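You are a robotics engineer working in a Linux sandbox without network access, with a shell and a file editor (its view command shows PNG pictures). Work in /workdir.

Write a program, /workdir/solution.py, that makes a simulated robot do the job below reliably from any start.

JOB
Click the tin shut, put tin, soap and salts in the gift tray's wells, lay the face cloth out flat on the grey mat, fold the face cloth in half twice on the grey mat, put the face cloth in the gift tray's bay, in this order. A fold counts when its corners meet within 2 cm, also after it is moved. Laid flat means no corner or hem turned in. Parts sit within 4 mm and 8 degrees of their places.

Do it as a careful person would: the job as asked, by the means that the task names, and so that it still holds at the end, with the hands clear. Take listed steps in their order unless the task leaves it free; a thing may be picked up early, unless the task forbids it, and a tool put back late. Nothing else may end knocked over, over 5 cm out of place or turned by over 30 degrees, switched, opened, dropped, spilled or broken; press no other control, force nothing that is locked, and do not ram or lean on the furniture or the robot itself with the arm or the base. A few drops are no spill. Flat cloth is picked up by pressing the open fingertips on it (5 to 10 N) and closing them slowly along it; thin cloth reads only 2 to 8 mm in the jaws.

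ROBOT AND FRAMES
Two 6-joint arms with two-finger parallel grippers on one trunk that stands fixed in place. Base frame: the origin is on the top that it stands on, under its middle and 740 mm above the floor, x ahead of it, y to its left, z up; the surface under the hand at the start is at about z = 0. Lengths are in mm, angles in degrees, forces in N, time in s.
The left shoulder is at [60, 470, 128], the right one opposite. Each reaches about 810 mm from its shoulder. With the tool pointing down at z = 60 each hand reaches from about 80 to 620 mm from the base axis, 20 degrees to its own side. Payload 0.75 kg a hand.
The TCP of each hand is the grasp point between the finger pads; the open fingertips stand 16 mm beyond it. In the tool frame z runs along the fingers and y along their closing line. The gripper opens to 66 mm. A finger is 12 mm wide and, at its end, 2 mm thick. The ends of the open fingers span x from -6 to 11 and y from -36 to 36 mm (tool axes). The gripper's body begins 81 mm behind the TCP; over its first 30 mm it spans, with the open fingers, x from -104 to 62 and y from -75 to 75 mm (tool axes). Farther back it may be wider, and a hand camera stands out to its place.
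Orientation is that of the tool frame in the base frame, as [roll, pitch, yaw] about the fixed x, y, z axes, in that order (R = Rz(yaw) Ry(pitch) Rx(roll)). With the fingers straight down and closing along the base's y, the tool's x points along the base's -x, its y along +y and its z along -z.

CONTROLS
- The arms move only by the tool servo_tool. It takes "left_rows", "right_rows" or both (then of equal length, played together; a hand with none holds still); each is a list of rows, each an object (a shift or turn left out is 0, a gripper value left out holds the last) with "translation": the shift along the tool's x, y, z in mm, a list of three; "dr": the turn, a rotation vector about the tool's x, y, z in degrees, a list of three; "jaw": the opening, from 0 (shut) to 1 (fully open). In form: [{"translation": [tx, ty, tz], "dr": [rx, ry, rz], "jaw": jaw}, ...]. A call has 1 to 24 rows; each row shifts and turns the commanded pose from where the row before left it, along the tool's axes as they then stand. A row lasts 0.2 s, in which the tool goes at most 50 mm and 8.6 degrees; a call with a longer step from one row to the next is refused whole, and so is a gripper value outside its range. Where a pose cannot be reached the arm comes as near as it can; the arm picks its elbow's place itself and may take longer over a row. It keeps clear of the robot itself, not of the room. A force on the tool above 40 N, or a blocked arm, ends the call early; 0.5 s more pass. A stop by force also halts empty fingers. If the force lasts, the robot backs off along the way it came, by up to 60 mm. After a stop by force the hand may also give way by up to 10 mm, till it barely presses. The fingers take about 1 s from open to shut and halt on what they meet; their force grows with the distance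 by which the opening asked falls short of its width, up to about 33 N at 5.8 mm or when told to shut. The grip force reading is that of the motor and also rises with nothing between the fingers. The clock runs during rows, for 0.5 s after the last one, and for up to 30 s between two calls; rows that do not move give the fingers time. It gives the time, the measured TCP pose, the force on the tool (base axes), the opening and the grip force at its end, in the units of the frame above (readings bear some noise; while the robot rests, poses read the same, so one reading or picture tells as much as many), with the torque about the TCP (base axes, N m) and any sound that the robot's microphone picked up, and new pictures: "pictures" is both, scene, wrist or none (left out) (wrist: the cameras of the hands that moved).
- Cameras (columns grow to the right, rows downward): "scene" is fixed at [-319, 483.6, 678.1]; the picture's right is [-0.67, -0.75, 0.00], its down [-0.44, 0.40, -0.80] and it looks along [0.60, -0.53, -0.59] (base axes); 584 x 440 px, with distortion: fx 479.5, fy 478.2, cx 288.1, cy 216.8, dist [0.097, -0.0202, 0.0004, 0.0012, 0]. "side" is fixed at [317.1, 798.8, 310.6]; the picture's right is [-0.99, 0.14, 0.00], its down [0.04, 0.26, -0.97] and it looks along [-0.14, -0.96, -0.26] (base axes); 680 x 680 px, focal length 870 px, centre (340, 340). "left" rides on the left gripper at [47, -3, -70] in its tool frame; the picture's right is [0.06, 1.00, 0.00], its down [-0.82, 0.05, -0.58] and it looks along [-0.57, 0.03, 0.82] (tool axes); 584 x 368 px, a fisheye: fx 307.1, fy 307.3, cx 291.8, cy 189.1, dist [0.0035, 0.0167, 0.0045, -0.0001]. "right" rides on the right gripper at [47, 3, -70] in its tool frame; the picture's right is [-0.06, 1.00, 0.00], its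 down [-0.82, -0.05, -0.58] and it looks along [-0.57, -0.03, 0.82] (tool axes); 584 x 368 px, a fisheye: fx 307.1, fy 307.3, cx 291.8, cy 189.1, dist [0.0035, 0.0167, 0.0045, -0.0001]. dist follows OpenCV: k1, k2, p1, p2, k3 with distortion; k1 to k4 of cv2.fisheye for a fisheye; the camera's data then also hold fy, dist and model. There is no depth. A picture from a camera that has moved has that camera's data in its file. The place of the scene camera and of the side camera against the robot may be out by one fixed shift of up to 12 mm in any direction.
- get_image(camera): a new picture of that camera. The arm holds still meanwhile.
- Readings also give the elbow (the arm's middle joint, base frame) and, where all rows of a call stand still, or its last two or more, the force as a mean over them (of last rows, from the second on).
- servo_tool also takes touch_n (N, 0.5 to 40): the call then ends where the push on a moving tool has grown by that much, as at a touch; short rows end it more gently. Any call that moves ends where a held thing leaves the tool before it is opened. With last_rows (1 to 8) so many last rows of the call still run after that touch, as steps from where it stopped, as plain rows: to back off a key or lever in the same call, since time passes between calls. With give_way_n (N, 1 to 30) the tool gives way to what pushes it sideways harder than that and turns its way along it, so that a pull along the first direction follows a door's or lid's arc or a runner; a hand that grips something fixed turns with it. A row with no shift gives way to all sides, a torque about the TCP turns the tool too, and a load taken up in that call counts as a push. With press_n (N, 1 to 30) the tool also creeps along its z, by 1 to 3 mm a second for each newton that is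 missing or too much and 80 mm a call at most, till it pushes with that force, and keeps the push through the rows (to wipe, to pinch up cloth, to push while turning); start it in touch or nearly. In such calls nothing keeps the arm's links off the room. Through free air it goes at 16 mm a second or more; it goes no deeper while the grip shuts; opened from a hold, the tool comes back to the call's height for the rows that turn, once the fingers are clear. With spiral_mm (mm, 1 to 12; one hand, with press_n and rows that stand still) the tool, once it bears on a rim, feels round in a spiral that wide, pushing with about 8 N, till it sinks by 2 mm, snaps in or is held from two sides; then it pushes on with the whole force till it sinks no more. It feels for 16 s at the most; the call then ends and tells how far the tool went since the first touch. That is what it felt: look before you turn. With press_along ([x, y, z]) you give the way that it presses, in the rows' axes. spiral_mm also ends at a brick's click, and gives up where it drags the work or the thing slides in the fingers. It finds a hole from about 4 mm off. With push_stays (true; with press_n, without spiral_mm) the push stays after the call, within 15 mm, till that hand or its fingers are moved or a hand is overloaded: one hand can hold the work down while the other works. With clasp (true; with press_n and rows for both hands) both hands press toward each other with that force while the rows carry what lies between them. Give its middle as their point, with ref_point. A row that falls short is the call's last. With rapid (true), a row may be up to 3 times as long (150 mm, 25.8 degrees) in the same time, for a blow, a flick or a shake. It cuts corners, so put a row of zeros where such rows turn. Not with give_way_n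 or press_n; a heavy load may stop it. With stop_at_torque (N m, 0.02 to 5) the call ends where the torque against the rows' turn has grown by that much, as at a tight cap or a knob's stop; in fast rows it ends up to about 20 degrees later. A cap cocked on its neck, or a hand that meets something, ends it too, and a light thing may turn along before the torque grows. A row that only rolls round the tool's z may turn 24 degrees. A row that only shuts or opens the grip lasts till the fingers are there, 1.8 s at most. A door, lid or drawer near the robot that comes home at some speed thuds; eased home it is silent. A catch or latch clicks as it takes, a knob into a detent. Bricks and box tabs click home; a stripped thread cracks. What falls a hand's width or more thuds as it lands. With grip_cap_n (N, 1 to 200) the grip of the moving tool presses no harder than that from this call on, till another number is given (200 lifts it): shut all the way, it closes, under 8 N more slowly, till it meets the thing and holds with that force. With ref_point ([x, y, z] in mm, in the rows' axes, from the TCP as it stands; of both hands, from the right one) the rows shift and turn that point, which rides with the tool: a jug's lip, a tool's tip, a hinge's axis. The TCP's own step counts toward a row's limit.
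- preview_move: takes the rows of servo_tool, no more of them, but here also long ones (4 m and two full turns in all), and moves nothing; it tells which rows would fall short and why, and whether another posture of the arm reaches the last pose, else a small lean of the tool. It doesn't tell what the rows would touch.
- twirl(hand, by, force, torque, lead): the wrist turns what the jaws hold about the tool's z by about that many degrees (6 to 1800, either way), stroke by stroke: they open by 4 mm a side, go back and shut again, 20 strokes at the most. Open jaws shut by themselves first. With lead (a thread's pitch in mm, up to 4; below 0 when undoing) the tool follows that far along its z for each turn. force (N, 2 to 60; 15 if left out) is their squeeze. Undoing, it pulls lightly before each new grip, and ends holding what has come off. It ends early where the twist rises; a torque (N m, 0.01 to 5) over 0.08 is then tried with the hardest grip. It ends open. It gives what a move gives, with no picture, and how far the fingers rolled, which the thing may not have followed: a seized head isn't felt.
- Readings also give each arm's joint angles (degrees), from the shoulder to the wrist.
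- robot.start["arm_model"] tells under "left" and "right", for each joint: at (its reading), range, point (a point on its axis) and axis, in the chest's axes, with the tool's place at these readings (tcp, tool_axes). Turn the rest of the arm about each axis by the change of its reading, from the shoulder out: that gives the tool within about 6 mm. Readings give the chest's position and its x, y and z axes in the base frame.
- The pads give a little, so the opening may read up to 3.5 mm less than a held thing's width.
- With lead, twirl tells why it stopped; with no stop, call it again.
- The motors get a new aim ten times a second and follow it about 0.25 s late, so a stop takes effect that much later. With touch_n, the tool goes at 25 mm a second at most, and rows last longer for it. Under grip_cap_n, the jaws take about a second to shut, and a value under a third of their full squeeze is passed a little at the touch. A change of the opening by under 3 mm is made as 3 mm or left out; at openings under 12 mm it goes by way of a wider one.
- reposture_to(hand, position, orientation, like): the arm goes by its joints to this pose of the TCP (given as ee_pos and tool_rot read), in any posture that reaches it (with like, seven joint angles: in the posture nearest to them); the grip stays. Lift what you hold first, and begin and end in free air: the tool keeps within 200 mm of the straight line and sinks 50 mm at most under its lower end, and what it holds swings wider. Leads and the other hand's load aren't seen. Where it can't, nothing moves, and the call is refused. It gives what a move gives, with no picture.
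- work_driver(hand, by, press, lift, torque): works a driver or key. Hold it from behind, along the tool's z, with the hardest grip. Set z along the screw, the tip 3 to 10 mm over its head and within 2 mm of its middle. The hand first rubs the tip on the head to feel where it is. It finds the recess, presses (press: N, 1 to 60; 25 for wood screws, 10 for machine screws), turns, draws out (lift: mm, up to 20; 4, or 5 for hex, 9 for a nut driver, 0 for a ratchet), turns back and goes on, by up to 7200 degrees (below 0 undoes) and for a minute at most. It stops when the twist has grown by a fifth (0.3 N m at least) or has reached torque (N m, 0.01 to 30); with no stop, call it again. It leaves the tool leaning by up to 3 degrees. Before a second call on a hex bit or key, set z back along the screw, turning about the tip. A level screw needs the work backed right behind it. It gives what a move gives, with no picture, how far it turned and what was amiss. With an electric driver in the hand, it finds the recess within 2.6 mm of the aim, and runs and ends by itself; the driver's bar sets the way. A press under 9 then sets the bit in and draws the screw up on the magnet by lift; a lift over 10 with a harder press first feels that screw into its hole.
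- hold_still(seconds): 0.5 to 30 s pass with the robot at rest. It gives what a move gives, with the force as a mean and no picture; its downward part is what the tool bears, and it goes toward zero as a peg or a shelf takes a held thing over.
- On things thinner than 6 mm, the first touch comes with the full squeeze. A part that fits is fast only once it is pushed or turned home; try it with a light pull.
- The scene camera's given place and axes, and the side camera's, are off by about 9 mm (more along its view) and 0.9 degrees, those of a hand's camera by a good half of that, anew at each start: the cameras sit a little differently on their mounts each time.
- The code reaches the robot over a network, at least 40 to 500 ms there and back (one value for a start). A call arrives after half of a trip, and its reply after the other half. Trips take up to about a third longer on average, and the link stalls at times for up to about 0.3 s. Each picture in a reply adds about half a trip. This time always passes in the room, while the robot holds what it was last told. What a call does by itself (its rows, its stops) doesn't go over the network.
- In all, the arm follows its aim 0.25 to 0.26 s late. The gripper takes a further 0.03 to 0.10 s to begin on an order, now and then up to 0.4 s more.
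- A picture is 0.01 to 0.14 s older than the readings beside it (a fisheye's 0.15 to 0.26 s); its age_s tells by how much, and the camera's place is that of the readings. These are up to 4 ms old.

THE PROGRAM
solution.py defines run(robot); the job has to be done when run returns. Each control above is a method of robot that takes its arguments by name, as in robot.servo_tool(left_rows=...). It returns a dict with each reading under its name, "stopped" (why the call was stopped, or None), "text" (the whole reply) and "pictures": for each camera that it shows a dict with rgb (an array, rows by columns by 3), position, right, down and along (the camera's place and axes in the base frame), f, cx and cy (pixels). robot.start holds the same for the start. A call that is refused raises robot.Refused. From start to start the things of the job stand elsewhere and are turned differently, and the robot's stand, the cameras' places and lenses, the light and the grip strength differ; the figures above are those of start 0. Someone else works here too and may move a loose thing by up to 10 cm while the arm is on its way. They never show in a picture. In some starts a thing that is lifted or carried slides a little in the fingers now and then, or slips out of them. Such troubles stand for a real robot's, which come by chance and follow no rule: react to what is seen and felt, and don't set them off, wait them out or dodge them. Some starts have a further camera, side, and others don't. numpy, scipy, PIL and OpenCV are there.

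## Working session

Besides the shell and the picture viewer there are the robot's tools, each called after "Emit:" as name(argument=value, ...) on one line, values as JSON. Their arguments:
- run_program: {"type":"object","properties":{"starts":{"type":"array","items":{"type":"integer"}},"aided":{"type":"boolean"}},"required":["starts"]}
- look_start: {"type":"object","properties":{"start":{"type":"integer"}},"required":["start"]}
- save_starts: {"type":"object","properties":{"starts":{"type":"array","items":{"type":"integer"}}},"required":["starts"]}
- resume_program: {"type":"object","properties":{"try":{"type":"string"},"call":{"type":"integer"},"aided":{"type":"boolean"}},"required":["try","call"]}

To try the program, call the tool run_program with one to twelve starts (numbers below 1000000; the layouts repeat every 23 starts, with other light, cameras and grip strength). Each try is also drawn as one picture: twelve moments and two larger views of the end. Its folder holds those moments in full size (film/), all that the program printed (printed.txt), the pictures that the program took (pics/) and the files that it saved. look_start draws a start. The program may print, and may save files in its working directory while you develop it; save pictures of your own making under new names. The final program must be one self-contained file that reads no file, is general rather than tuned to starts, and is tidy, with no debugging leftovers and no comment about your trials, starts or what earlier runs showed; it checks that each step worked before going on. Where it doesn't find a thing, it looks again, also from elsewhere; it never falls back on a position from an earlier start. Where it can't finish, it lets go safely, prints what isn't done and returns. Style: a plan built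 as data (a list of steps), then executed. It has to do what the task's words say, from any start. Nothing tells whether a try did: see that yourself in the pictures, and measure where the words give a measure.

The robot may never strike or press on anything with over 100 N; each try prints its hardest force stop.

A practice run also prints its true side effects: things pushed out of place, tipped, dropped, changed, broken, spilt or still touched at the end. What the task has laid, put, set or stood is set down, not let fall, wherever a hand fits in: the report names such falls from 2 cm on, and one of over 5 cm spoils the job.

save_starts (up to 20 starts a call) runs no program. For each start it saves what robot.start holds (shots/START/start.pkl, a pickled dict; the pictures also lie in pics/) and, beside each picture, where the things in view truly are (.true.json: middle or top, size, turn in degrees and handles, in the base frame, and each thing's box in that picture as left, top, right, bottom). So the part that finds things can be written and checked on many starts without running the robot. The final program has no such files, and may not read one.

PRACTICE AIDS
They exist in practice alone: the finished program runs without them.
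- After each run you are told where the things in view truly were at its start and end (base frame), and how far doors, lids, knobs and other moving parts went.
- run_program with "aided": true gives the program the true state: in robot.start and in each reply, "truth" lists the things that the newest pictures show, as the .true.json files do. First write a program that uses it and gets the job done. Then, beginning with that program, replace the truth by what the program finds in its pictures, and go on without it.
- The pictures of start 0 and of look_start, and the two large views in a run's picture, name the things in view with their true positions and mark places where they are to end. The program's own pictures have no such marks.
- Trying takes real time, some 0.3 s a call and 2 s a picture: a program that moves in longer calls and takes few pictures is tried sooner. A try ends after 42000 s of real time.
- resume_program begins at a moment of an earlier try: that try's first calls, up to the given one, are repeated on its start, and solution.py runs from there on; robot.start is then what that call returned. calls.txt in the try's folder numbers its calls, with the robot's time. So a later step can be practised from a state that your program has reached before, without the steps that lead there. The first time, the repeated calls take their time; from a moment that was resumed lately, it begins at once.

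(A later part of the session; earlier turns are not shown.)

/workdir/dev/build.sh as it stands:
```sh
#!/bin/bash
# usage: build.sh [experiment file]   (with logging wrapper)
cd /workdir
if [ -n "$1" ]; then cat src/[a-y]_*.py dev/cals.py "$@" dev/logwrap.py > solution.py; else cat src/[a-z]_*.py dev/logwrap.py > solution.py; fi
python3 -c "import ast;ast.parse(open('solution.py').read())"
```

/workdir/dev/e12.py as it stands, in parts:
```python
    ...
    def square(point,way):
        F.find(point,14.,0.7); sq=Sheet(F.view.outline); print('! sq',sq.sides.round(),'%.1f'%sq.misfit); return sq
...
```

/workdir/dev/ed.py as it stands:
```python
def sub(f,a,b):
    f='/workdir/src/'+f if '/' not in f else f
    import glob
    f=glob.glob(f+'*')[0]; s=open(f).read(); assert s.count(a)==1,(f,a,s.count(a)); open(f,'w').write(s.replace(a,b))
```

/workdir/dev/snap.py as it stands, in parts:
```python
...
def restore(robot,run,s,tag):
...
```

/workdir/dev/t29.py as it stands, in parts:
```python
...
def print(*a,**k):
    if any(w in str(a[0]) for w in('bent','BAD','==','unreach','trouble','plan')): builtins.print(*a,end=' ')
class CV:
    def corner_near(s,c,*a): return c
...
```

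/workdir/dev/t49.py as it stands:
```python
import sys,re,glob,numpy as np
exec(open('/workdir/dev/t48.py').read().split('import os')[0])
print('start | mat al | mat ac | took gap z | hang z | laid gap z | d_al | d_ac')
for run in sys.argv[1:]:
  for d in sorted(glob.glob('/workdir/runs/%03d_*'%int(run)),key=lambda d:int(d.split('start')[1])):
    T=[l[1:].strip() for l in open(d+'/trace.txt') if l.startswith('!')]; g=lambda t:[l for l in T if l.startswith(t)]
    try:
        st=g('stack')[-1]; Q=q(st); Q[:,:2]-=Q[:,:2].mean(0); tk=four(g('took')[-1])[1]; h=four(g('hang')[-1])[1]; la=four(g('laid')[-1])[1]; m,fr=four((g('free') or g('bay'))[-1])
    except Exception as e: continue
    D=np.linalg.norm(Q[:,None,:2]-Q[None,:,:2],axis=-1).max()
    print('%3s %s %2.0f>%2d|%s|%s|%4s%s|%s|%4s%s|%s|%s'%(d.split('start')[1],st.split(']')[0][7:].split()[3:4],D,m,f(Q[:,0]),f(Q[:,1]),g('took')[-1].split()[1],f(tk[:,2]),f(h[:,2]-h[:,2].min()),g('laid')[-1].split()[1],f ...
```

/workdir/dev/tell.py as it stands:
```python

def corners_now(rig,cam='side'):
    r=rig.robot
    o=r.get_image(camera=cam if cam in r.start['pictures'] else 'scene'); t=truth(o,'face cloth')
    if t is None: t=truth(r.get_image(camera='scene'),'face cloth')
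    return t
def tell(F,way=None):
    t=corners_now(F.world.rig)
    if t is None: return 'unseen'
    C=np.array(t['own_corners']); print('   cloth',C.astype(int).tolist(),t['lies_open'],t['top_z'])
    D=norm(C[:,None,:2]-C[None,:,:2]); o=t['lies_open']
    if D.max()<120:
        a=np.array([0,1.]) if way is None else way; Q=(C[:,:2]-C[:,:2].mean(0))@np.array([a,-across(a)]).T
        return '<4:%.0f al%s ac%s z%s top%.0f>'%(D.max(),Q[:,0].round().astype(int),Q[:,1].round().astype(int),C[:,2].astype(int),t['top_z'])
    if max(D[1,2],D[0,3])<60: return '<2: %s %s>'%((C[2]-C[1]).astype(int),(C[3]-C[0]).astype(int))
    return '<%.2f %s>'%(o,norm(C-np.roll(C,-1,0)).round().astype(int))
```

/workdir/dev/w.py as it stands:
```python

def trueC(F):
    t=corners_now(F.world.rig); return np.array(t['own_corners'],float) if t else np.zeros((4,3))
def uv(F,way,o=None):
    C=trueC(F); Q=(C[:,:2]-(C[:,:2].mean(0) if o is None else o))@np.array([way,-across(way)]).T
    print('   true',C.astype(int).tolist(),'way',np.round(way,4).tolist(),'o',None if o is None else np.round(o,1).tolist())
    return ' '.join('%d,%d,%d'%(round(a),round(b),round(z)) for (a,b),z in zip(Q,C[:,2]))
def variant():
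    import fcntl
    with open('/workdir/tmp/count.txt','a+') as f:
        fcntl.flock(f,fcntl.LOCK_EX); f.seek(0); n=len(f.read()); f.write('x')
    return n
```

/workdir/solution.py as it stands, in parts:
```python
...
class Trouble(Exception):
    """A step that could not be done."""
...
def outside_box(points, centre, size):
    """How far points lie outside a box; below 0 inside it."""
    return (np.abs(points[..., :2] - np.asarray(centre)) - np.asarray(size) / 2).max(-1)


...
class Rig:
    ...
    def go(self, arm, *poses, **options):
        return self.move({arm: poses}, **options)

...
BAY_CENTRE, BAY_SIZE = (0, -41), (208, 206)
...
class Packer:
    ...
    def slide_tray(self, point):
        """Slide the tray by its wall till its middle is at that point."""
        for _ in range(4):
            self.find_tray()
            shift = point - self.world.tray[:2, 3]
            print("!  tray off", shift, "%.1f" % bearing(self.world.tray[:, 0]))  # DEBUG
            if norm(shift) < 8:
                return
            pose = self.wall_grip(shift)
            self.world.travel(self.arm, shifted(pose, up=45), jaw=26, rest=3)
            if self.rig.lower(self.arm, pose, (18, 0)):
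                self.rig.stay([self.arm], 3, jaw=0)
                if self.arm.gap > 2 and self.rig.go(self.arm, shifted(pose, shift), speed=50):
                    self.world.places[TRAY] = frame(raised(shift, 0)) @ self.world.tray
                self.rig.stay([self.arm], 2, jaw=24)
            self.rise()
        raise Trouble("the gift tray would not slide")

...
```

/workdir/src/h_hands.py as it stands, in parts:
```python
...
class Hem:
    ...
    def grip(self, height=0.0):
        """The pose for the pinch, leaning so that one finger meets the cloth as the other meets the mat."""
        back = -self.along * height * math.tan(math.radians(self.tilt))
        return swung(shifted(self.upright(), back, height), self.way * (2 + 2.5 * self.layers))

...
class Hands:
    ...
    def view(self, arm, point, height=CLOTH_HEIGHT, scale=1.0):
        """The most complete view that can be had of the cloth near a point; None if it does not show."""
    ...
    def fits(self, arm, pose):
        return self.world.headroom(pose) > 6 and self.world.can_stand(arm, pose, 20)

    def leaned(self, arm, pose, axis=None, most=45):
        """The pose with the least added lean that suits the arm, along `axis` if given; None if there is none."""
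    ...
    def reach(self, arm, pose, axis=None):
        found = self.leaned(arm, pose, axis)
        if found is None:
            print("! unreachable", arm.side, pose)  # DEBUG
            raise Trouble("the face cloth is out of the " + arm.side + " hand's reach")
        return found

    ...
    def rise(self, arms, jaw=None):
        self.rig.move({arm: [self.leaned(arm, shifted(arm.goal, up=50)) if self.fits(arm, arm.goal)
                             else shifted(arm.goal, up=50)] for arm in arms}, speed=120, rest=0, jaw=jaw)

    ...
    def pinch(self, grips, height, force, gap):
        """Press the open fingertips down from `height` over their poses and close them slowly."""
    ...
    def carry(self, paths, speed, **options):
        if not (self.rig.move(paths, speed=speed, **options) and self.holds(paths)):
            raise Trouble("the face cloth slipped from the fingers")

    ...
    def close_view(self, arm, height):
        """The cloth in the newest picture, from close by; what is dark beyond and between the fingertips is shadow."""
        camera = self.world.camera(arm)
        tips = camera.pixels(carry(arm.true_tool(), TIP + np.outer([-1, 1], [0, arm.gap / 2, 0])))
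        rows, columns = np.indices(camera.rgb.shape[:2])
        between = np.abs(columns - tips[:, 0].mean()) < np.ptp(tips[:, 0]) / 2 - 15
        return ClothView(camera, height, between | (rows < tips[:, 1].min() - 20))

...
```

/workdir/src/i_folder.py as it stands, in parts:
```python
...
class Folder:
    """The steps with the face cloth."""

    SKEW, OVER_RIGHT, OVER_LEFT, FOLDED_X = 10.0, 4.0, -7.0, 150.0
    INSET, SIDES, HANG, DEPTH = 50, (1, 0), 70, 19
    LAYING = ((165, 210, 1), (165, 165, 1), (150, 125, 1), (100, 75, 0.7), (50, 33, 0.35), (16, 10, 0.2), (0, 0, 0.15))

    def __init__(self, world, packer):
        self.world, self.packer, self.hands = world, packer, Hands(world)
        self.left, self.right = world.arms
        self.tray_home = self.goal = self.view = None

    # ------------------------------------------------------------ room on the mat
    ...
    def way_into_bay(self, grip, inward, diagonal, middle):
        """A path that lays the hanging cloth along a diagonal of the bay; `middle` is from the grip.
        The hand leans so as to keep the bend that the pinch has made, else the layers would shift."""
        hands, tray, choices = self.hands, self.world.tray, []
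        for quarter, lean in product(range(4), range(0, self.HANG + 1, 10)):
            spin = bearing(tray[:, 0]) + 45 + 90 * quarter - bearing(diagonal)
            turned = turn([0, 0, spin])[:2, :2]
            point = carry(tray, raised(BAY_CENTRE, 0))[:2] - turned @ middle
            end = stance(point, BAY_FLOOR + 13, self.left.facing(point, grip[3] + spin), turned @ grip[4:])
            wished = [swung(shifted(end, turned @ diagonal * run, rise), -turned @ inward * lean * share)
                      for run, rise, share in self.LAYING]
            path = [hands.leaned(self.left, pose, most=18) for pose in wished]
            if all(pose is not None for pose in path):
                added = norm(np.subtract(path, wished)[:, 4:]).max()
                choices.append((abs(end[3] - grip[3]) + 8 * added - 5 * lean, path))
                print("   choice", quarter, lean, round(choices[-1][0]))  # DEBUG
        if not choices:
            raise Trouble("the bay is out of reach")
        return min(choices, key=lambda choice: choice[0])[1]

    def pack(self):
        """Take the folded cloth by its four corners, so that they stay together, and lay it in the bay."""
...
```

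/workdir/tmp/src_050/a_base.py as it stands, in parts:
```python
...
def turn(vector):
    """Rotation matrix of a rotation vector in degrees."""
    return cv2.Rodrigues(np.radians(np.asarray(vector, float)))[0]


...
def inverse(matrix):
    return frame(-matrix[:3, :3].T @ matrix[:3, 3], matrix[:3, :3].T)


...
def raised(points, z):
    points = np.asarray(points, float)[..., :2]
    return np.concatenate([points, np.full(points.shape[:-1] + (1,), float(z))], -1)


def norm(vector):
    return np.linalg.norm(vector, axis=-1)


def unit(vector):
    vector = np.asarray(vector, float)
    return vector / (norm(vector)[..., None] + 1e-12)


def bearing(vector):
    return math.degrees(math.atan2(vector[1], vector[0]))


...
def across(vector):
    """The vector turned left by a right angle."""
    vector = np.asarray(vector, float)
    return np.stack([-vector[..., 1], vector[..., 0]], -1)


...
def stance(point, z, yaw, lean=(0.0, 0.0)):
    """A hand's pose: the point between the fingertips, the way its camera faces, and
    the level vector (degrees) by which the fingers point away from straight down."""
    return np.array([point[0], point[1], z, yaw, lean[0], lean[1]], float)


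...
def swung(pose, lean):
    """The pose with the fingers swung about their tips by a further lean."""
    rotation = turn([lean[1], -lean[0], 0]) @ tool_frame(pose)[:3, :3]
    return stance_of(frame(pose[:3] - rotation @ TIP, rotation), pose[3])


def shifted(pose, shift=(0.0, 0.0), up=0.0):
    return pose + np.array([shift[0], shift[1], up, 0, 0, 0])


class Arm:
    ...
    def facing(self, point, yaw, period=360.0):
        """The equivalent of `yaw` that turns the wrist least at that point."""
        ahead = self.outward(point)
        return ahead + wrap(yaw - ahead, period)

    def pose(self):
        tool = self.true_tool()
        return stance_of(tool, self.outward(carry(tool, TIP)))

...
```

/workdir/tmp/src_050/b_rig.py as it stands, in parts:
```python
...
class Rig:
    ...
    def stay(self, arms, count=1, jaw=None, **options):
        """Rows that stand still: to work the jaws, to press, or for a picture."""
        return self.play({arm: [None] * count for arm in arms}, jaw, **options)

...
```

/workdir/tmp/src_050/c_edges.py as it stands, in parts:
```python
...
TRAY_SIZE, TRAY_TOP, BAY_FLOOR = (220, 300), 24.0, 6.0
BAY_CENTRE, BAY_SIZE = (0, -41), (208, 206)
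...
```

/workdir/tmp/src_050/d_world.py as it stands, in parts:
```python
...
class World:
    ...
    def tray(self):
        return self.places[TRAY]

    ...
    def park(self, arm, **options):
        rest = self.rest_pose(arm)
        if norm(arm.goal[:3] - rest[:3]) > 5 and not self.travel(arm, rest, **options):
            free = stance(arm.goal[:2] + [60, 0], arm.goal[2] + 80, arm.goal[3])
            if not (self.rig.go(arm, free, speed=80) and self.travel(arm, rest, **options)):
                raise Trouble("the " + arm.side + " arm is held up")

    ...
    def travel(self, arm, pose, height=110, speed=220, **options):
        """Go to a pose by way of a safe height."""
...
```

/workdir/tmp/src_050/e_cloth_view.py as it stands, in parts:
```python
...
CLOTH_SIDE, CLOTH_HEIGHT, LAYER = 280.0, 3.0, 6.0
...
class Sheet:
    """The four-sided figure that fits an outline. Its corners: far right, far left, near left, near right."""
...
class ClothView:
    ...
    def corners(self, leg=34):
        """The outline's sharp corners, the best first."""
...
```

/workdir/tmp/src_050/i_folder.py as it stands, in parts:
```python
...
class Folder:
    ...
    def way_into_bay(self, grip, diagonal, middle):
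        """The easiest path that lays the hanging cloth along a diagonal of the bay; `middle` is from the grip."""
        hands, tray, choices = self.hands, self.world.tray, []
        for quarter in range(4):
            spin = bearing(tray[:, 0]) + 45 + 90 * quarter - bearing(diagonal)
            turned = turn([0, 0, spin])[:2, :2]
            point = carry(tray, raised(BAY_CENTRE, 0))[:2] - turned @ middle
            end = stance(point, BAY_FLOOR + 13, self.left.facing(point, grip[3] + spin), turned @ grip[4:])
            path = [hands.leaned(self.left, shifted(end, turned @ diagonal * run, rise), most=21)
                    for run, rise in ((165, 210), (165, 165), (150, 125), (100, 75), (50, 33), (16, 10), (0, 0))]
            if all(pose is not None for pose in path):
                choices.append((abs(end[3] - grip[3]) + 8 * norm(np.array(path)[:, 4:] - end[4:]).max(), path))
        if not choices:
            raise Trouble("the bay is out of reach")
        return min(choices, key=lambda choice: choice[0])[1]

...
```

Emit:
resume_program(try="051_start106", call=186, aided=true)

```text
start 106: the program ran to its end; ended at 470 s after 20 calls; force stops 0; side effects: none; picture: runs/055_start106/film.png
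truly, at the start (base frame, mm): scrub tin middle [348.0, 163.0, 23.0], turned 146.0 degrees; soap bar middle [319.0, 296.0, 20.0], turned 138.0 degrees; bath salt tube middle [264.0, 217.0, 37.0], turned 146.0 degrees; tin lid middle [400.0, 245.0, 12.0], turned 146.0 degrees; face cloth middle [315.0, -392.0, 22.0], its own corners [[303.0, -464.0, 8.0], [368.0, -389.0, 3.0], [295.0, -252.0, 3.0], [242.0, -471.0, 4.0]], 33% lying open; grey mat top [185.0, -110.0, 0.0], turned 90.0 degrees; gift tray's bay top [336.0, 235.0, 6.0], turned 146.0 degrees; gift tray middle [313.0, 201.0, 12.0], turned 146.0 degrees
truly, at the end (base frame, mm): scrub tin middle [310.0, 102.0, 29.0], turned 144.0 degrees; soap bar middle [248.0, 142.0, 28.0], turned 146.0 degrees; bath salt tube middle [190.0, 182.0, 37.0], turned 146.0 degrees; tin lid middle [310.0, 102.0, 44.0], turned 147.0 degrees; face cloth middle [336.0, 255.0, 22.0], its own corners [[242.0, 261.0, 34.0], [242.0, 249.0, 15.0], [249.0, 252.0, 10.0], [265.0, 254.0, 13.0]], 26% lying open; grey mat top [185.0, -110.0, 0.0], turned 90.0 degrees; gift tray's bay top [335.0, 263.0, 6.0], turned 146.0 degrees; gift tray middle [312.0, 229.0, 12.0], turned 146.0 degrees; cotton bud pot middle [675.0, -380.0, 48.0], turned -75.0 degrees; jar candle middle [665.0, -500.0, 45.0], turned -100.0 degrees
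wall 331 s | ! V {'S': 106, 'HANG': 70} / !  stack [169. -91.   0. -91.  13.  -0.] [-3.1 -4.4] -10,11,23 1,6,15 1,12,10 -9,0,4 / !  took 14.0 [ 9. -1. 10.] <4:17 al[-3  5  5 -6] ac[ 8 -7 -6  4] z[49 26 16 14] top49> / !  hang 13.0 <4:19 al[  8   3  -1 -11] ac[ 5 -7 -4  5] z[239 214 204 210] top251> [443. 287. 229. -32. -31. -48.] [281. 255.  19. -32.   1.   2.] / !  laid 8.4 <4:18 al[ 9 -5 -5  1] ac[ 6 -6 -4  3] z[63 32 25 23] top63> / !  free <4:24 al[ 10   4  -1 -13] ac[ 2 -8 -2  8] z[34 15 10 13] top46> / !  bay <4:24 al[ 10   4  -1 -13] ac[ 2 -8 -2  8] z[34 15 10 13] top46> [140. 147. 128. 132.] 6.3 [-3.  3.]
```

Emit:
resume_program(try="051_start106", call=186, aided=true)

```text
start 106: the program ran to its end; ended at 471 s after 20 calls; force stops 0; side effects: none; picture: runs/056_start106/film.png
truly, at the start (base frame, mm): scrub tin middle [348.0, 163.0, 23.0], turned 146.0 degrees; soap bar middle [319.0, 296.0, 20.0], turned 138.0 degrees; bath salt tube middle [264.0, 217.0, 37.0], turned 146.0 degrees; tin lid middle [400.0, 245.0, 12.0], turned 146.0 degrees; face cloth middle [315.0, -392.0, 22.0], its own corners [[303.0, -464.0, 8.0], [368.0, -389.0, 3.0], [295.0, -252.0, 3.0], [242.0, -471.0, 4.0]], 33% lying open; grey mat top [185.0, -110.0, 0.0], turned 90.0 degrees; gift tray's bay top [336.0, 235.0, 6.0], turned 146.0 degrees; gift tray middle [313.0, 201.0, 12.0], turned 146.0 degrees
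truly, at the end (base frame, mm): scrub tin middle [310.0, 102.0, 29.0], turned 144.0 degrees; soap bar middle [248.0, 142.0, 28.0], turned 146.0 degrees; bath salt tube middle [190.0, 182.0, 37.0], turned 146.0 degrees; tin lid middle [310.0, 102.0, 44.0], turned 147.0 degrees; face cloth middle [338.0, 258.0, 22.0], its own corners [[322.0, 348.0, 26.0], [321.0, 354.0, 16.0], [324.0, 350.0, 11.0], [332.0, 335.0, 9.0]], 25% lying open; grey mat top [185.0, -110.0, 0.0], turned 90.0 degrees; gift tray's bay top [335.0, 263.0, 6.0], turned 146.0 degrees; gift tray middle [312.0, 229.0, 12.0], turned 146.0 degrees; cotton bud pot middle [675.0, -380.0, 48.0], turned -75.0 degrees; jar candle middle [665.0, -500.0, 45.0], turned -100.0 degrees
wall 281 s | ! V {'S': 106, 'HANG': 0, 'DEPTH': 26} / !  stack [176. -91.   0. -91.  13.  -0.] [-1.2 -4.8] -9,9,23 2,4,15 2,10,10 -8,-2,4 / !  took 13.0 [ 9.  1. 13.] <4:17 al[ 3  1  1 -6] ac[  6 -10  -1   5] z[55 32 30 13] top55> / !  hang 11.6 <4:31 al[ 15   1   0 -15] ac[ 2 -9 -1  8] z[234 210 211 201] top259> [ 365.  151.  229. -122.   11.   -7.] [ 333.  313.   19. -122.   11.   -7.] / !  laid 8.4 <4:16 al[-1  7  2 -7] ac[ 4 -6  0  2] z[72 46 45 26] top72> / !  free <4:22 al[ 0  4  2 -6] ac[-3 -7 -2 12] z[26 16 11  9] top42> / !  bay <4:22 al[ 0  4  2 -6] ac[-3 -7 -2 12] z[26 16 11  9] top42> [132. 129. 138. 143.] 5.2 [-5.  3.]
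```

Emit:
resume_program(try="051_start106", call=186, aided=true)

```text
start 106: the program ran to its end; ended at 471 s after 20 calls; force stops 0; side effects: none; picture: runs/057_start106/film.png
truly, at the start (base frame, mm): scrub tin middle [348.0, 163.0, 23.0], turned 146.0 degrees; soap bar middle [319.0, 296.0, 20.0], turned 138.0 degrees; bath salt tube middle [264.0, 217.0, 37.0], turned 146.0 degrees; tin lid middle [400.0, 245.0, 12.0], turned 146.0 degrees; face cloth middle [315.0, -392.0, 22.0], its own corners [[303.0, -464.0, 8.0], [368.0, -389.0, 3.0], [295.0, -252.0, 3.0], [242.0, -471.0, 4.0]], 33% lying open; grey mat top [185.0, -110.0, 0.0], turned 90.0 degrees; gift tray's bay top [336.0, 235.0, 6.0], turned 146.0 degrees; gift tray middle [313.0, 201.0, 12.0], turned 146.0 degrees
truly, at the end (base frame, mm): scrub tin middle [310.0, 102.0, 29.0], turned 144.0 degrees; soap bar middle [248.0, 142.0, 28.0], turned 146.0 degrees; bath salt tube middle [190.0, 182.0, 37.0], turned 146.0 degrees; tin lid middle [310.0, 102.0, 44.0], turned 147.0 degrees; face cloth middle [336.0, 262.0, 22.0], its own corners [[249.0, 264.0, 36.0], [246.0, 264.0, 19.0], [251.0, 271.0, 16.0], [255.0, 253.0, 9.0]], 23% lying open; grey mat top [185.0, -110.0, 0.0], turned 90.0 degrees; gift tray's bay top [335.0, 263.0, 6.0], turned 146.0 degrees; gift tray middle [312.0, 229.0, 12.0], turned 146.0 degrees; cotton bud pot middle [675.0, -380.0, 48.0], turned -75.0 degrees; jar candle middle [665.0, -500.0, 45.0], turned -100.0 degrees
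wall 278 s | ! V {'S': 106, 'HANG': 70, 'DEPTH': 26} / !  stack [176. -91.   0. -91.  13.  -0.] [-1.9 -4.4] -10,10,23 1,5,15 1,11,10 -9,-1,4 / !  took 13.8 [ 7. -1. 11.] <4:17 al[-6  4  7 -4] ac[ 7 -7  0  0] z[54 28 20 13] top54> / !  hang 11.9 <4:20 al[  8   2   0 -12] ac[ 2 -7  2  2] z[236 205 198 199] top250> [447. 293. 229. -32. -31. -48.] [285. 261.  19. -32.   1.   2.] / !  laid 11.1 <4:20 al[ 8 -2 -2 -3] ac[10 -8 -4  2] z[72 46 33 27] top72> / !  free <4:18 al[ 2  4  3 -9] ac[ 0 -1  7 -6] z[36 19 16  9] top42> / !  bay <4:18 al[ 2  4  3 -9] ac[ 0 -1  7 -6] z[36 19 16  9] top42> [141. 142. 104. 141.] 5.9 [-1. -2.]
```

```bash
cd /workdir
cat > dev/e25.py <<'E'

def packx(F,kind='x',inset=0,depth=58,swing=13,hang=70,force=6,lift=1,endz=13,L=None):
    hands,arm,W=F.hands,F.left,F.world; gap=66
    sq=Sheet(F.view.outline); nl=sq.corners[2]; legs=unit(sq.corners[[1,3]]-nl); diag=unit(legs.sum(0))
    along,inward={'b':(legs[0],legs[1]),'d':(legs[1],legs[0]),'x':(across(diag),diag)}[kind]
    if kind!='x': inward=across(along)*np.sign(across(along)@inward)
    g=nl+along*inset+inward*(depth-gap/2); grip=None
    for tilt,flip in product(sorted(range(-28,29,4),key=abs),(0,180)):
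        p=swung(stance(g,0,arm.facing(g,bearing(along)+flip),along*tilt),inward*swing)
        if grip is None and hands.fits(arm,p) and hands.fits(arm,shifted(p,up=60)): grip=p
    W.park(F.right); W.travel(arm,shifted(grip,up=60),jaw=gap,rest=2,pictures='wrist')
    seen=hands.close_view(arm,2.5*LAYER).corner_near(nl,legs*70); mid=sq.middle-grip[:2]-inward*15; way=across(sq.ahead)
    print('! stack',grip.round(),None if seen is None else (seen-nl).round(1),tell(F,way))
    if seen is not None: grip=shifted(grip,seen-nl)
    d=unit(sq.middle-(nl+along*inset+inward*(depth-8))*1.0) if kind=='x' or inset>50 else diag
    L=L or (sq.corners[0]-nl-along*inset-inward*(depth-12))@d; k=L/165
    hands.pinch({arm:grip},14,force,gap); print('!  took',arm.gap,(arm.pose()-grip)[:3].round(),tell(F,way))
    choices=[]
    for q in range(4):
        spin=bearing(W.tray[:,0])+45+90*q-bearing(diag); T=turn([0,0,spin])[:2,:2]; pt=carry(W.tray,raised(BAY_CENTRE,0))[:2]-T@mid
        end=stance(pt,BAY_FLOOR+endz,arm.facing(pt,grip[3]+spin),T@grip[4:])
        for lean in range(hang,-1,-10):
            wished=[swung(shifted(end,T@d*r*k,z*k),-T@inward*lean*s) for r,z,s in ((150,230,1),(150,165,1),(135,130,1),(90,85,0.7),(45,40,0.35),(16,10,0.2),(0,0,0.15))]
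            path=[hands.leaned(arm,p,most=9) for p in wished]
            if all(p is not None for p in path): choices.append((abs(end[3]-grip[3])+8*norm(np.subtract(path,wished)[:,4:]).max()-5*lean,path,T,lean)); break
    _,path,T,lean=min(choices,key=lambda c:c[0])
    up=[hands.reach(arm,swung(shifted(grip,d*r*k,z*k),-inward*lean*s*lift)) for r,z,s in ((3,45,0.2),(25,110,0.5),(70,180,0.8),(90,240,0.8))]
    hands.carry({arm:up},90); print('!  hang',arm.gap,lean,round(L),up[-1].round(),path[0].round())
    W.travel(arm,path[0],height=path[0][2],speed=120); hands.carry({arm:path[1:]},90); print('!  laid',arm.gap,tell(F,T@way))
    hands.rig.stay([arm],5,jaw=gap); hands.rise([arm])
    print('!  free',tell(F,T@way),(carry(inverse(W.tray),np.array(corners_now(W.rig)['centre'],float))[:2]-BAY_CENTRE).round())
def run(robot):
    n=variant(); v=dict(VAR[n]); F=restore(robot,v.pop('R',51),v.pop('S'),'9'); print('! V',VAR[n])
    try: packx(F,**v)
    except Trouble as e: print('! trouble',e)
ECHO=700
E
cat > tmp/var.py <<'E'
VAR=[dict(S=106,**v) for v in (dict(kind='x',depth=60),dict(kind='d',inset=66,depth=58),dict(kind='b',inset=66,depth=58))]
E
: > tmp/count.txt; dev/build.sh dev/tell.py dev/w.py dev/snap.py dev/e25.py tmp/var.py; echo built
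```

```text
built
```

Emit:
resume_program(try="051_start106", call=186, aided=true)

```text
start 106: the program ran to its end; ended at 439 s after 7 calls; force stops 0; side effects: face cloth is still touched; picture: runs/058_start106/film.png
truly, at the start (base frame, mm): scrub tin middle [348.0, 163.0, 23.0], turned 146.0 degrees; soap bar middle [319.0, 296.0, 20.0], turned 138.0 degrees; bath salt tube middle [264.0, 217.0, 37.0], turned 146.0 degrees; tin lid middle [400.0, 245.0, 12.0], turned 146.0 degrees; face cloth middle [315.0, -392.0, 22.0], its own corners [[303.0, -464.0, 8.0], [368.0, -389.0, 3.0], [295.0, -252.0, 3.0], [242.0, -471.0, 4.0]], 33% lying open; grey mat top [185.0, -110.0, 0.0], turned 90.0 degrees; gift tray's bay top [336.0, 235.0, 6.0], turned 146.0 degrees; gift tray middle [313.0, 201.0, 12.0], turned 146.0 degrees
truly, at the end (base frame, mm): scrub tin middle [310.0, 102.0, 29.0], turned 144.0 degrees; soap bar middle [248.0, 142.0, 28.0], turned 146.0 degrees; bath salt tube middle [190.0, 182.0, 37.0], turned 146.0 degrees; tin lid middle [310.0, 102.0, 44.0], turned 147.0 degrees; face cloth middle [205.0, -119.0, 12.0], its own corners [[167.0, -79.0, 39.0], [166.0, -77.0, 24.0], [170.0, -74.0, 20.0], [160.0, -86.0, 13.0]], 25% lying open; grey mat top [185.0, -110.0, 0.0], turned 90.0 degrees; gift tray's bay top [335.0, 263.0, 6.0], turned 146.0 degrees; gift tray middle [312.0, 229.0, 12.0], turned 146.0 degrees; cotton bud pot middle [675.0, -380.0, 48.0], turned -75.0 degrees; jar candle middle [665.0, -500.0, 45.0], turned -100.0 degrees
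wall 110 s | ! V {'S': 106, 'kind': 'x', 'depth': 60} / ! stack [169. -79.   0.  43.   9.  -9.] [-6.2 -1.2] <4:16 al[-6  5  5 -5] ac[ 4 -1  5 -7] z[23 15 10  4] top41> / !  took 8.1 [ 5. -4. 11.] <4:16 al[ 0  2  5 -7] ac[ 1  0  4 -6] z[39 24 20 13] top40> / ! unreachable left [ 203.7 -127.5  161.7   43.2  -29.5   31.3] / ! trouble the face cloth is out of the left hand's reach
```

Emit:
resume_program(try="051_start106", call=186, aided=true)

```text
start 106: the program ran to its end; ended at 459 s after 16 calls; force stops 0; side effects: none; picture: runs/059_start106/film.png
truly, at the start (base frame, mm): scrub tin middle [348.0, 163.0, 23.0], turned 146.0 degrees; soap bar middle [319.0, 296.0, 20.0], turned 138.0 degrees; bath salt tube middle [264.0, 217.0, 37.0], turned 146.0 degrees; tin lid middle [400.0, 245.0, 12.0], turned 146.0 degrees; face cloth middle [315.0, -392.0, 22.0], its own corners [[303.0, -464.0, 8.0], [368.0, -389.0, 3.0], [295.0, -252.0, 3.0], [242.0, -471.0, 4.0]], 33% lying open; grey mat top [185.0, -110.0, 0.0], turned 90.0 degrees; gift tray's bay top [336.0, 235.0, 6.0], turned 146.0 degrees; gift tray middle [313.0, 201.0, 12.0], turned 146.0 degrees
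truly, at the end (base frame, mm): scrub tin middle [310.0, 102.0, 29.0], turned 144.0 degrees; soap bar middle [248.0, 142.0, 28.0], turned 146.0 degrees; bath salt tube middle [190.0, 182.0, 37.0], turned 146.0 degrees; tin lid middle [310.0, 102.0, 44.0], turned 147.0 degrees; face cloth middle [335.0, 251.0, 22.0], its own corners [[252.0, 258.0, 25.0], [244.0, 253.0, 16.0], [246.0, 245.0, 11.0], [245.0, 206.0, 10.0]], 26% lying open; grey mat top [185.0, -110.0, 0.0], turned 90.0 degrees; gift tray's bay top [335.0, 263.0, 6.0], turned 146.0 degrees; gift tray middle [312.0, 229.0, 12.0], turned 146.0 degrees; cotton bud pot middle [675.0, -380.0, 48.0], turned -75.0 degrees; jar candle middle [665.0, -500.0, 45.0], turned -100.0 degrees
wall 236 s | ! V {'S': 106, 'kind': 'd', 'inset': 66, 'depth': 58} / ! stack [ 174. -126.    0.  -92.   13.   -8.] None <4:16 al[-6  5  5 -5] ac[ 4 -1  5 -7] z[23 15 10  4] top41> / !  took 13.5 [12. -2. 11.] <4:19 al[ -2   5   8 -11] ac[11 -5 -1 -5] z[50 25 20  9] top54> / !  hang 11.3 70 111 [ 230. -148.  161.  -88.  -34.  -40.] [394. 302. 174. -29. -23. -52.] / !  laid 10.5 <4:53 al[ 11  10   4 -26] ac[ 24  -2  -8 -14] z[71 35 21 32] top71> / !  free <4:52 al[  5   9   3 -17] ac[ 18   9   3 -30] z[25 16 11 10] top56> [-7.  9.]
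```

Emit:
resume_program(try="051_start106", call=186, aided=true)

```text
start 106: the program ran to its end; ended at 439 s after 7 calls; force stops 0; side effects: face cloth is still touched; picture: runs/060_start106/film.png
truly, at the start (base frame, mm): scrub tin middle [348.0, 163.0, 23.0], turned 146.0 degrees; soap bar middle [319.0, 296.0, 20.0], turned 138.0 degrees; bath salt tube middle [264.0, 217.0, 37.0], turned 146.0 degrees; tin lid middle [400.0, 245.0, 12.0], turned 146.0 degrees; face cloth middle [315.0, -392.0, 22.0], its own corners [[303.0, -464.0, 8.0], [368.0, -389.0, 3.0], [295.0, -252.0, 3.0], [242.0, -471.0, 4.0]], 33% lying open; grey mat top [185.0, -110.0, 0.0], turned 90.0 degrees; gift tray's bay top [336.0, 235.0, 6.0], turned 146.0 degrees; gift tray middle [313.0, 201.0, 12.0], turned 146.0 degrees
truly, at the end (base frame, mm): scrub tin middle [310.0, 102.0, 29.0], turned 144.0 degrees; soap bar middle [248.0, 142.0, 28.0], turned 146.0 degrees; bath salt tube middle [190.0, 182.0, 37.0], turned 146.0 degrees; tin lid middle [310.0, 102.0, 44.0], turned 147.0 degrees; face cloth middle [219.0, -120.0, 14.0], its own corners [[166.0, -66.0, 45.0], [173.0, -49.0, 25.0], [180.0, -51.0, 22.0], [169.0, -55.0, 7.0]], 23% lying open; grey mat top [185.0, -110.0, 0.0], turned 90.0 degrees; gift tray's bay top [335.0, 263.0, 6.0], turned 146.0 degrees; gift tray middle [312.0, 229.0, 12.0], turned 146.0 degrees; cotton bud pot middle [675.0, -380.0, 48.0], turned -75.0 degrees; jar candle middle [665.0, -500.0, 45.0], turned -100.0 degrees
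wall 47 s | ! V {'S': 106, 'kind': 'b', 'inset': 66, 'depth': 58} / ! stack [215. -86.   0.  -2.  -0. -13.] None <4:16 al[-6  5  5 -5] ac[ 4 -1  5 -7] z[23 15 10  4] top41> / !  took 11.3 [ 2. -4.  9.] <4:20 al[-11   6   4   0] ac[-6  1  7 -3] z[44 25 22  6] top49> / ! unreachable left [ 221.7 -130.4  114.3   -2.1    1.6   43. ] / ! trouble the face cloth is out of the left hand's reach
```

```bash
cd /workdir
cat > dev/final.sh <<'E'
#!/bin/bash
# the self-contained program: no DEBUG lines, no wrapper
cd /workdir
cat src/[a-z]_*.py | grep -v '# DEBUG$' | sed 's/print("! /print("/' > solution.py
python3 -c "import ast;ast.parse(open('solution.py').read())" && wc -l solution.py && grep -n 'print(' solution.py
E
chmod +x dev/final.sh; dev/final.sh; python3 -m pyflakes solution.py 2>/dev/null | head; grep -n "tray off\|trouble" runs/051_start107/trace.txt runs/051_start109/trace.txt | cut -c1-150; sed -n '/step have/,$p' runs/051_start107/trace.txt | cut -c1-170 | head -40
```

```text
2081 solution.py
2076:            print("could not " + step.name + ":", trouble)
2079:                print("not done:", "; ".join(step.name for step in steps[index:]))
runs/051_start107/trace.txt:172:!  tray off [ -2.6 153.8] 44.2
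runs/051_start107/trace.txt:182:!  tray off [-5.4 11.7] 44.3
runs/051_start107/trace.txt:194:!  tray off [-1.2  4.7] 44.2
runs/051_start107/trace.txt:378:!  tray off [  -1.2 -148.1] 44.2
runs/051_start107/trace.txt:388:!  tray off [ -6.7 -12.4] 42.0
runs/051_start107/trace.txt:398:!  tray off [-7.  -6.5] 42.3
runs/051_start107/trace.txt:408:!  tray off [-7.1 -6.1] 42.2
runs/051_start107/trace.txt:416:! trouble the gift tray would not slide
runs/051_start109/trace.txt:175:!  tray off [ -0.8 103.4] 134.6
runs/051_start109/trace.txt:186:!  tray off [-0.2  8.3] 136.1
runs/051_start109/trace.txt:196:!  tray off [-0.4  4.8] 136.3
runs/051_start109/trace.txt:417:!  tray off [ -0.3 -99.9] 136.3
runs/051_start109/trace.txt:427:!  tray off [ -6.5 -11.1] 136.4
runs/051_start109/trace.txt:437:!  tray off [ -6.1 -10.2] 136.4
runs/051_start109/trace.txt:447:!  tray off [-5.4 -9.7] 136.5
runs/051_start109/trace.txt:455:! trouble the gift tray would not slide
! step have the gift tray where it stood 458
#211 t462.8 w1949 L [176.6 218.7 220.4] F[ 4. -7.  1.] g66.1/0 ['left'] 
   tray 218 0.85 [ 0.3 -0.1]
!  tray off [  -1.2 -148.1] 44.2
#212 t466.3 w1953 L [261.3  91.2  73.7] F[-0. -1.  3.] g26.1/0  
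#213 t467.7 w1954 L [264.2  91.2  47.9] F[ 0. -2.  3.] g26.1/0  
#214 t468.9 w1955 L [263.5  92.6  29.9] F[ 0. -1.  3.] g26.1/0  
#215 t470.5 w1959 L [261.4  92.9  27.4] F[-4.  6.  1.] g5.8/26  
#216 t474.3 w1980 L [272.1 -52.   26.7] F[-5. 16.  0.] g5.8/26  
#217 t476.3 w1983 L [272.1 -51.8  26.1] F[ 3. -7.  1.] g23.8/0  
#218 t477.9 w1986 L [258.2 -59.5 106.4] F[-2.  6. -4.] g23.8/0  
#219 t480.7 w1989 L [177.4  94.3 227.2] F[  3. -10.   1.] g66.1/0 ['left'] 
   tray 244 0.66 [13.5  4.2]
!  tray off [ -6.7 -12.4] 42.0
#220 t484.2 w1993 L [232.8  -6.   76. ] F[ 0. -1.  4.] g26.1/0  
#221 t485.6 w1995 L [233.   -5.4  49.5] F[ 0. -2.  3.] g26.1/0  
#222 t486.8 w1996 L [231.4  -7.5  30.9] F[ 0. -2.  3.] g26.1/0  
#223 t488.4 w1999 L [231.4  -7.5  30.4] F[ 1. -1.  7.] g5.8/26  
#224 t489.6 w2003 L [232.2 -14.   30.1] F[-4. 18.  4.] g5.8/26  
#225 t490.8 w2006 L [224.3 -18.4  29.8] F[-2.  5.  2.] g23.8/0  
#226 t492.4 w2008 L [224.5 -19.2 105.7] F[ 1. -1. -3.] g23.8/0  
#227 t495.4 w2012 L [177.1  95.8 223. ] F[ 3. -9.  2.] g65.8/0 ['left'] 
   tray 222 0.75 [9.6 0.2]
!  tray off [-7.  -6.5] 42.3
#228 t498.9 w2016 L [351.  166.9  78.5] F[-0. -1.  3.] g25.8/0  
#229 t500.3 w2018 L [353.9 168.8  47.5] F[1. 0. 3.] g25.8/0  
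#230 t501.5 w2019 L [353.  167.6  29.8] F[ 2. -2.  3.] g25.8/0  
#231 t503.1 w2022 L [352.3 167.1  29. ] F[ 1. -0.  8.] g5.8/27  
#232 t504.1 w2024 L [352.3 167.2  29. ] F[ 6. -2. -0.] g5.8/26  
#233 t505.3 w2029 L [345.3 161.5  26.9] F[ 6. -5. -1.] g23.8/0  
#234 t506.9 w2035 L [346.2 163.8 109.2] F[ 1. -1. -5.] g23.8/0  
#235 t509.9 w2039 L [178.6  91.9 222.4] F[-2.  8. -4.] g66.1/0 ['left'] 
   tray 207 0.81 [ 9.3 -0.2]
!  tray off [-7.1 -6.1] 42.2
#236 t513.4 w2043 L [197.6  24.1  76.7] F[ 0. -1.  5.] g26.1/0  
#237 t514.8 w2045 L [199.1  23.3  48. ] F[ 0. -1.  3.] g26.1/0  
#238 t516.0 w2046 L [199.2  23.1  31.1] F[-0. -2.  4.] g26.1/0  
#239 t517.6 w2050 L [198.7  22.9  29.6] F[-0.  1.  4.] g5.8/26  
#240 t518.5 w2052 L [198.6  21.9  29.6] F[-2. 14.  2.] g5.8/26  
#241 t519.7 w2054 L [193.2  18.4  29.9] F[-3.  6.  1.] g23.8/0  
```

```bash
cd /workdir; python3 - <<'E'
exec(open('/workdir/dev/ed.py').read())
sub('g_','''            if norm(shift) < 8:
                return
''','''            if norm(shift) < 12:
                return
''')
sub('g_','self.rig.go(self.arm, shifted(pose, shift), speed=50)','self.rig.go(self.arm, shifted(pose, shift + unit(shift) * 9), speed=50)')
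sub('i_','''        for quarter, lean in product(range(4), range(0, self.HANG + 1, 10)):
''','''        for quarter in range(4):
''')
sub('i_','''            wished = [swung(shifted(end, turned @ diagonal * run, rise), -turned @ inward * lean * share)
                      for run, rise, share in self.LAYING]
            path = [hands.leaned(self.left, pose, most=18) for pose in wished]
            if all(pose is not None for pose in path):
                added = norm(np.subtract(path, wished)[:, 4:]).max()
                choices.append((abs(end[3] - grip[3]) + 8 * added - 5 * lean, path))
                print("   choice", quarter, lean, round(choices[-1][0]))  # DEBUG
''','''            for lean in range(self.HANG, -1, -10):
                wished = [swung(shifted(end, turned @ diagonal * run, rise), -turned @ inward * lean * share)
                          for run, rise, share in self.LAYING]
                path = [hands.leaned(self.left, pose, most=9 if lean else 21) for pose in wished]
                if all(pose is not None for pose in path):
                    added = norm(np.subtract(path, wished)[:, 4:]).max()
                    choices.append((abs(end[3] - grip[3]) + 8 * added - 5 * lean, path))
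                    break
''')
sub('i_',"50, (1, 0), 70, 19","50, (1, 0), 70, 26")
s=open('src/i_folder.py').read()
s+='''        square = self.view and Sheet(self.view.outline)
        if not square or outside_box(carry(inverse(self.world.tray), raised(self.view.outline, 0)),
                                     BAY_CENTRE, BAY_SIZE).max() > 6:
            raise Trouble("the face cloth does not lie in the bay")
        if square.misfit > 16 or square.size.max() > 165:
            raise Trouble("the face cloth's corners have come apart")
'''
open('src/i_folder.py','w').write(s)
E
tail -12 src/i_folder.py | cut -c1-160; dev/final.sh
```

```text
        hands.rig.stay([arm], 5, jaw=FULL_GAP)
        hands.rise([arm])
        T = turn([0, 0, path[-1][3] - grip[3]])[:2, :2]  # DEBUG
        print("!  free", tell(self, T @ across(square.ahead)))  # DEBUG
        self.view = hands.view(arm, carry(self.world.tray, raised(BAY_CENTRE, 0))[:2], BAY_FLOOR + 3 * LAYER, 0.65)
        print("!  bay", tell(self, unit(turn([0, 0, path[-1][3] - grip[3]])[:2, :2] @ across(square.ahead))), Sheet(self.view.outline).sides.round(), "%.1f" % S
        square = self.view and Sheet(self.view.outline)
        if not square or outside_box(carry(inverse(self.world.tray), raised(self.view.outline, 0)),
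                                     BAY_CENTRE, BAY_SIZE).max() > 6:
            raise Trouble("the face cloth does not lie in the bay")
        if square.misfit > 16 or square.size.max() > 165:
            raise Trouble("the face cloth's corners have come apart")
2089 solution.py
2084:            print("could not " + step.name + ":", trouble)
2087:                print("not done:", "; ".join(step.name for step in steps[index:]))
```

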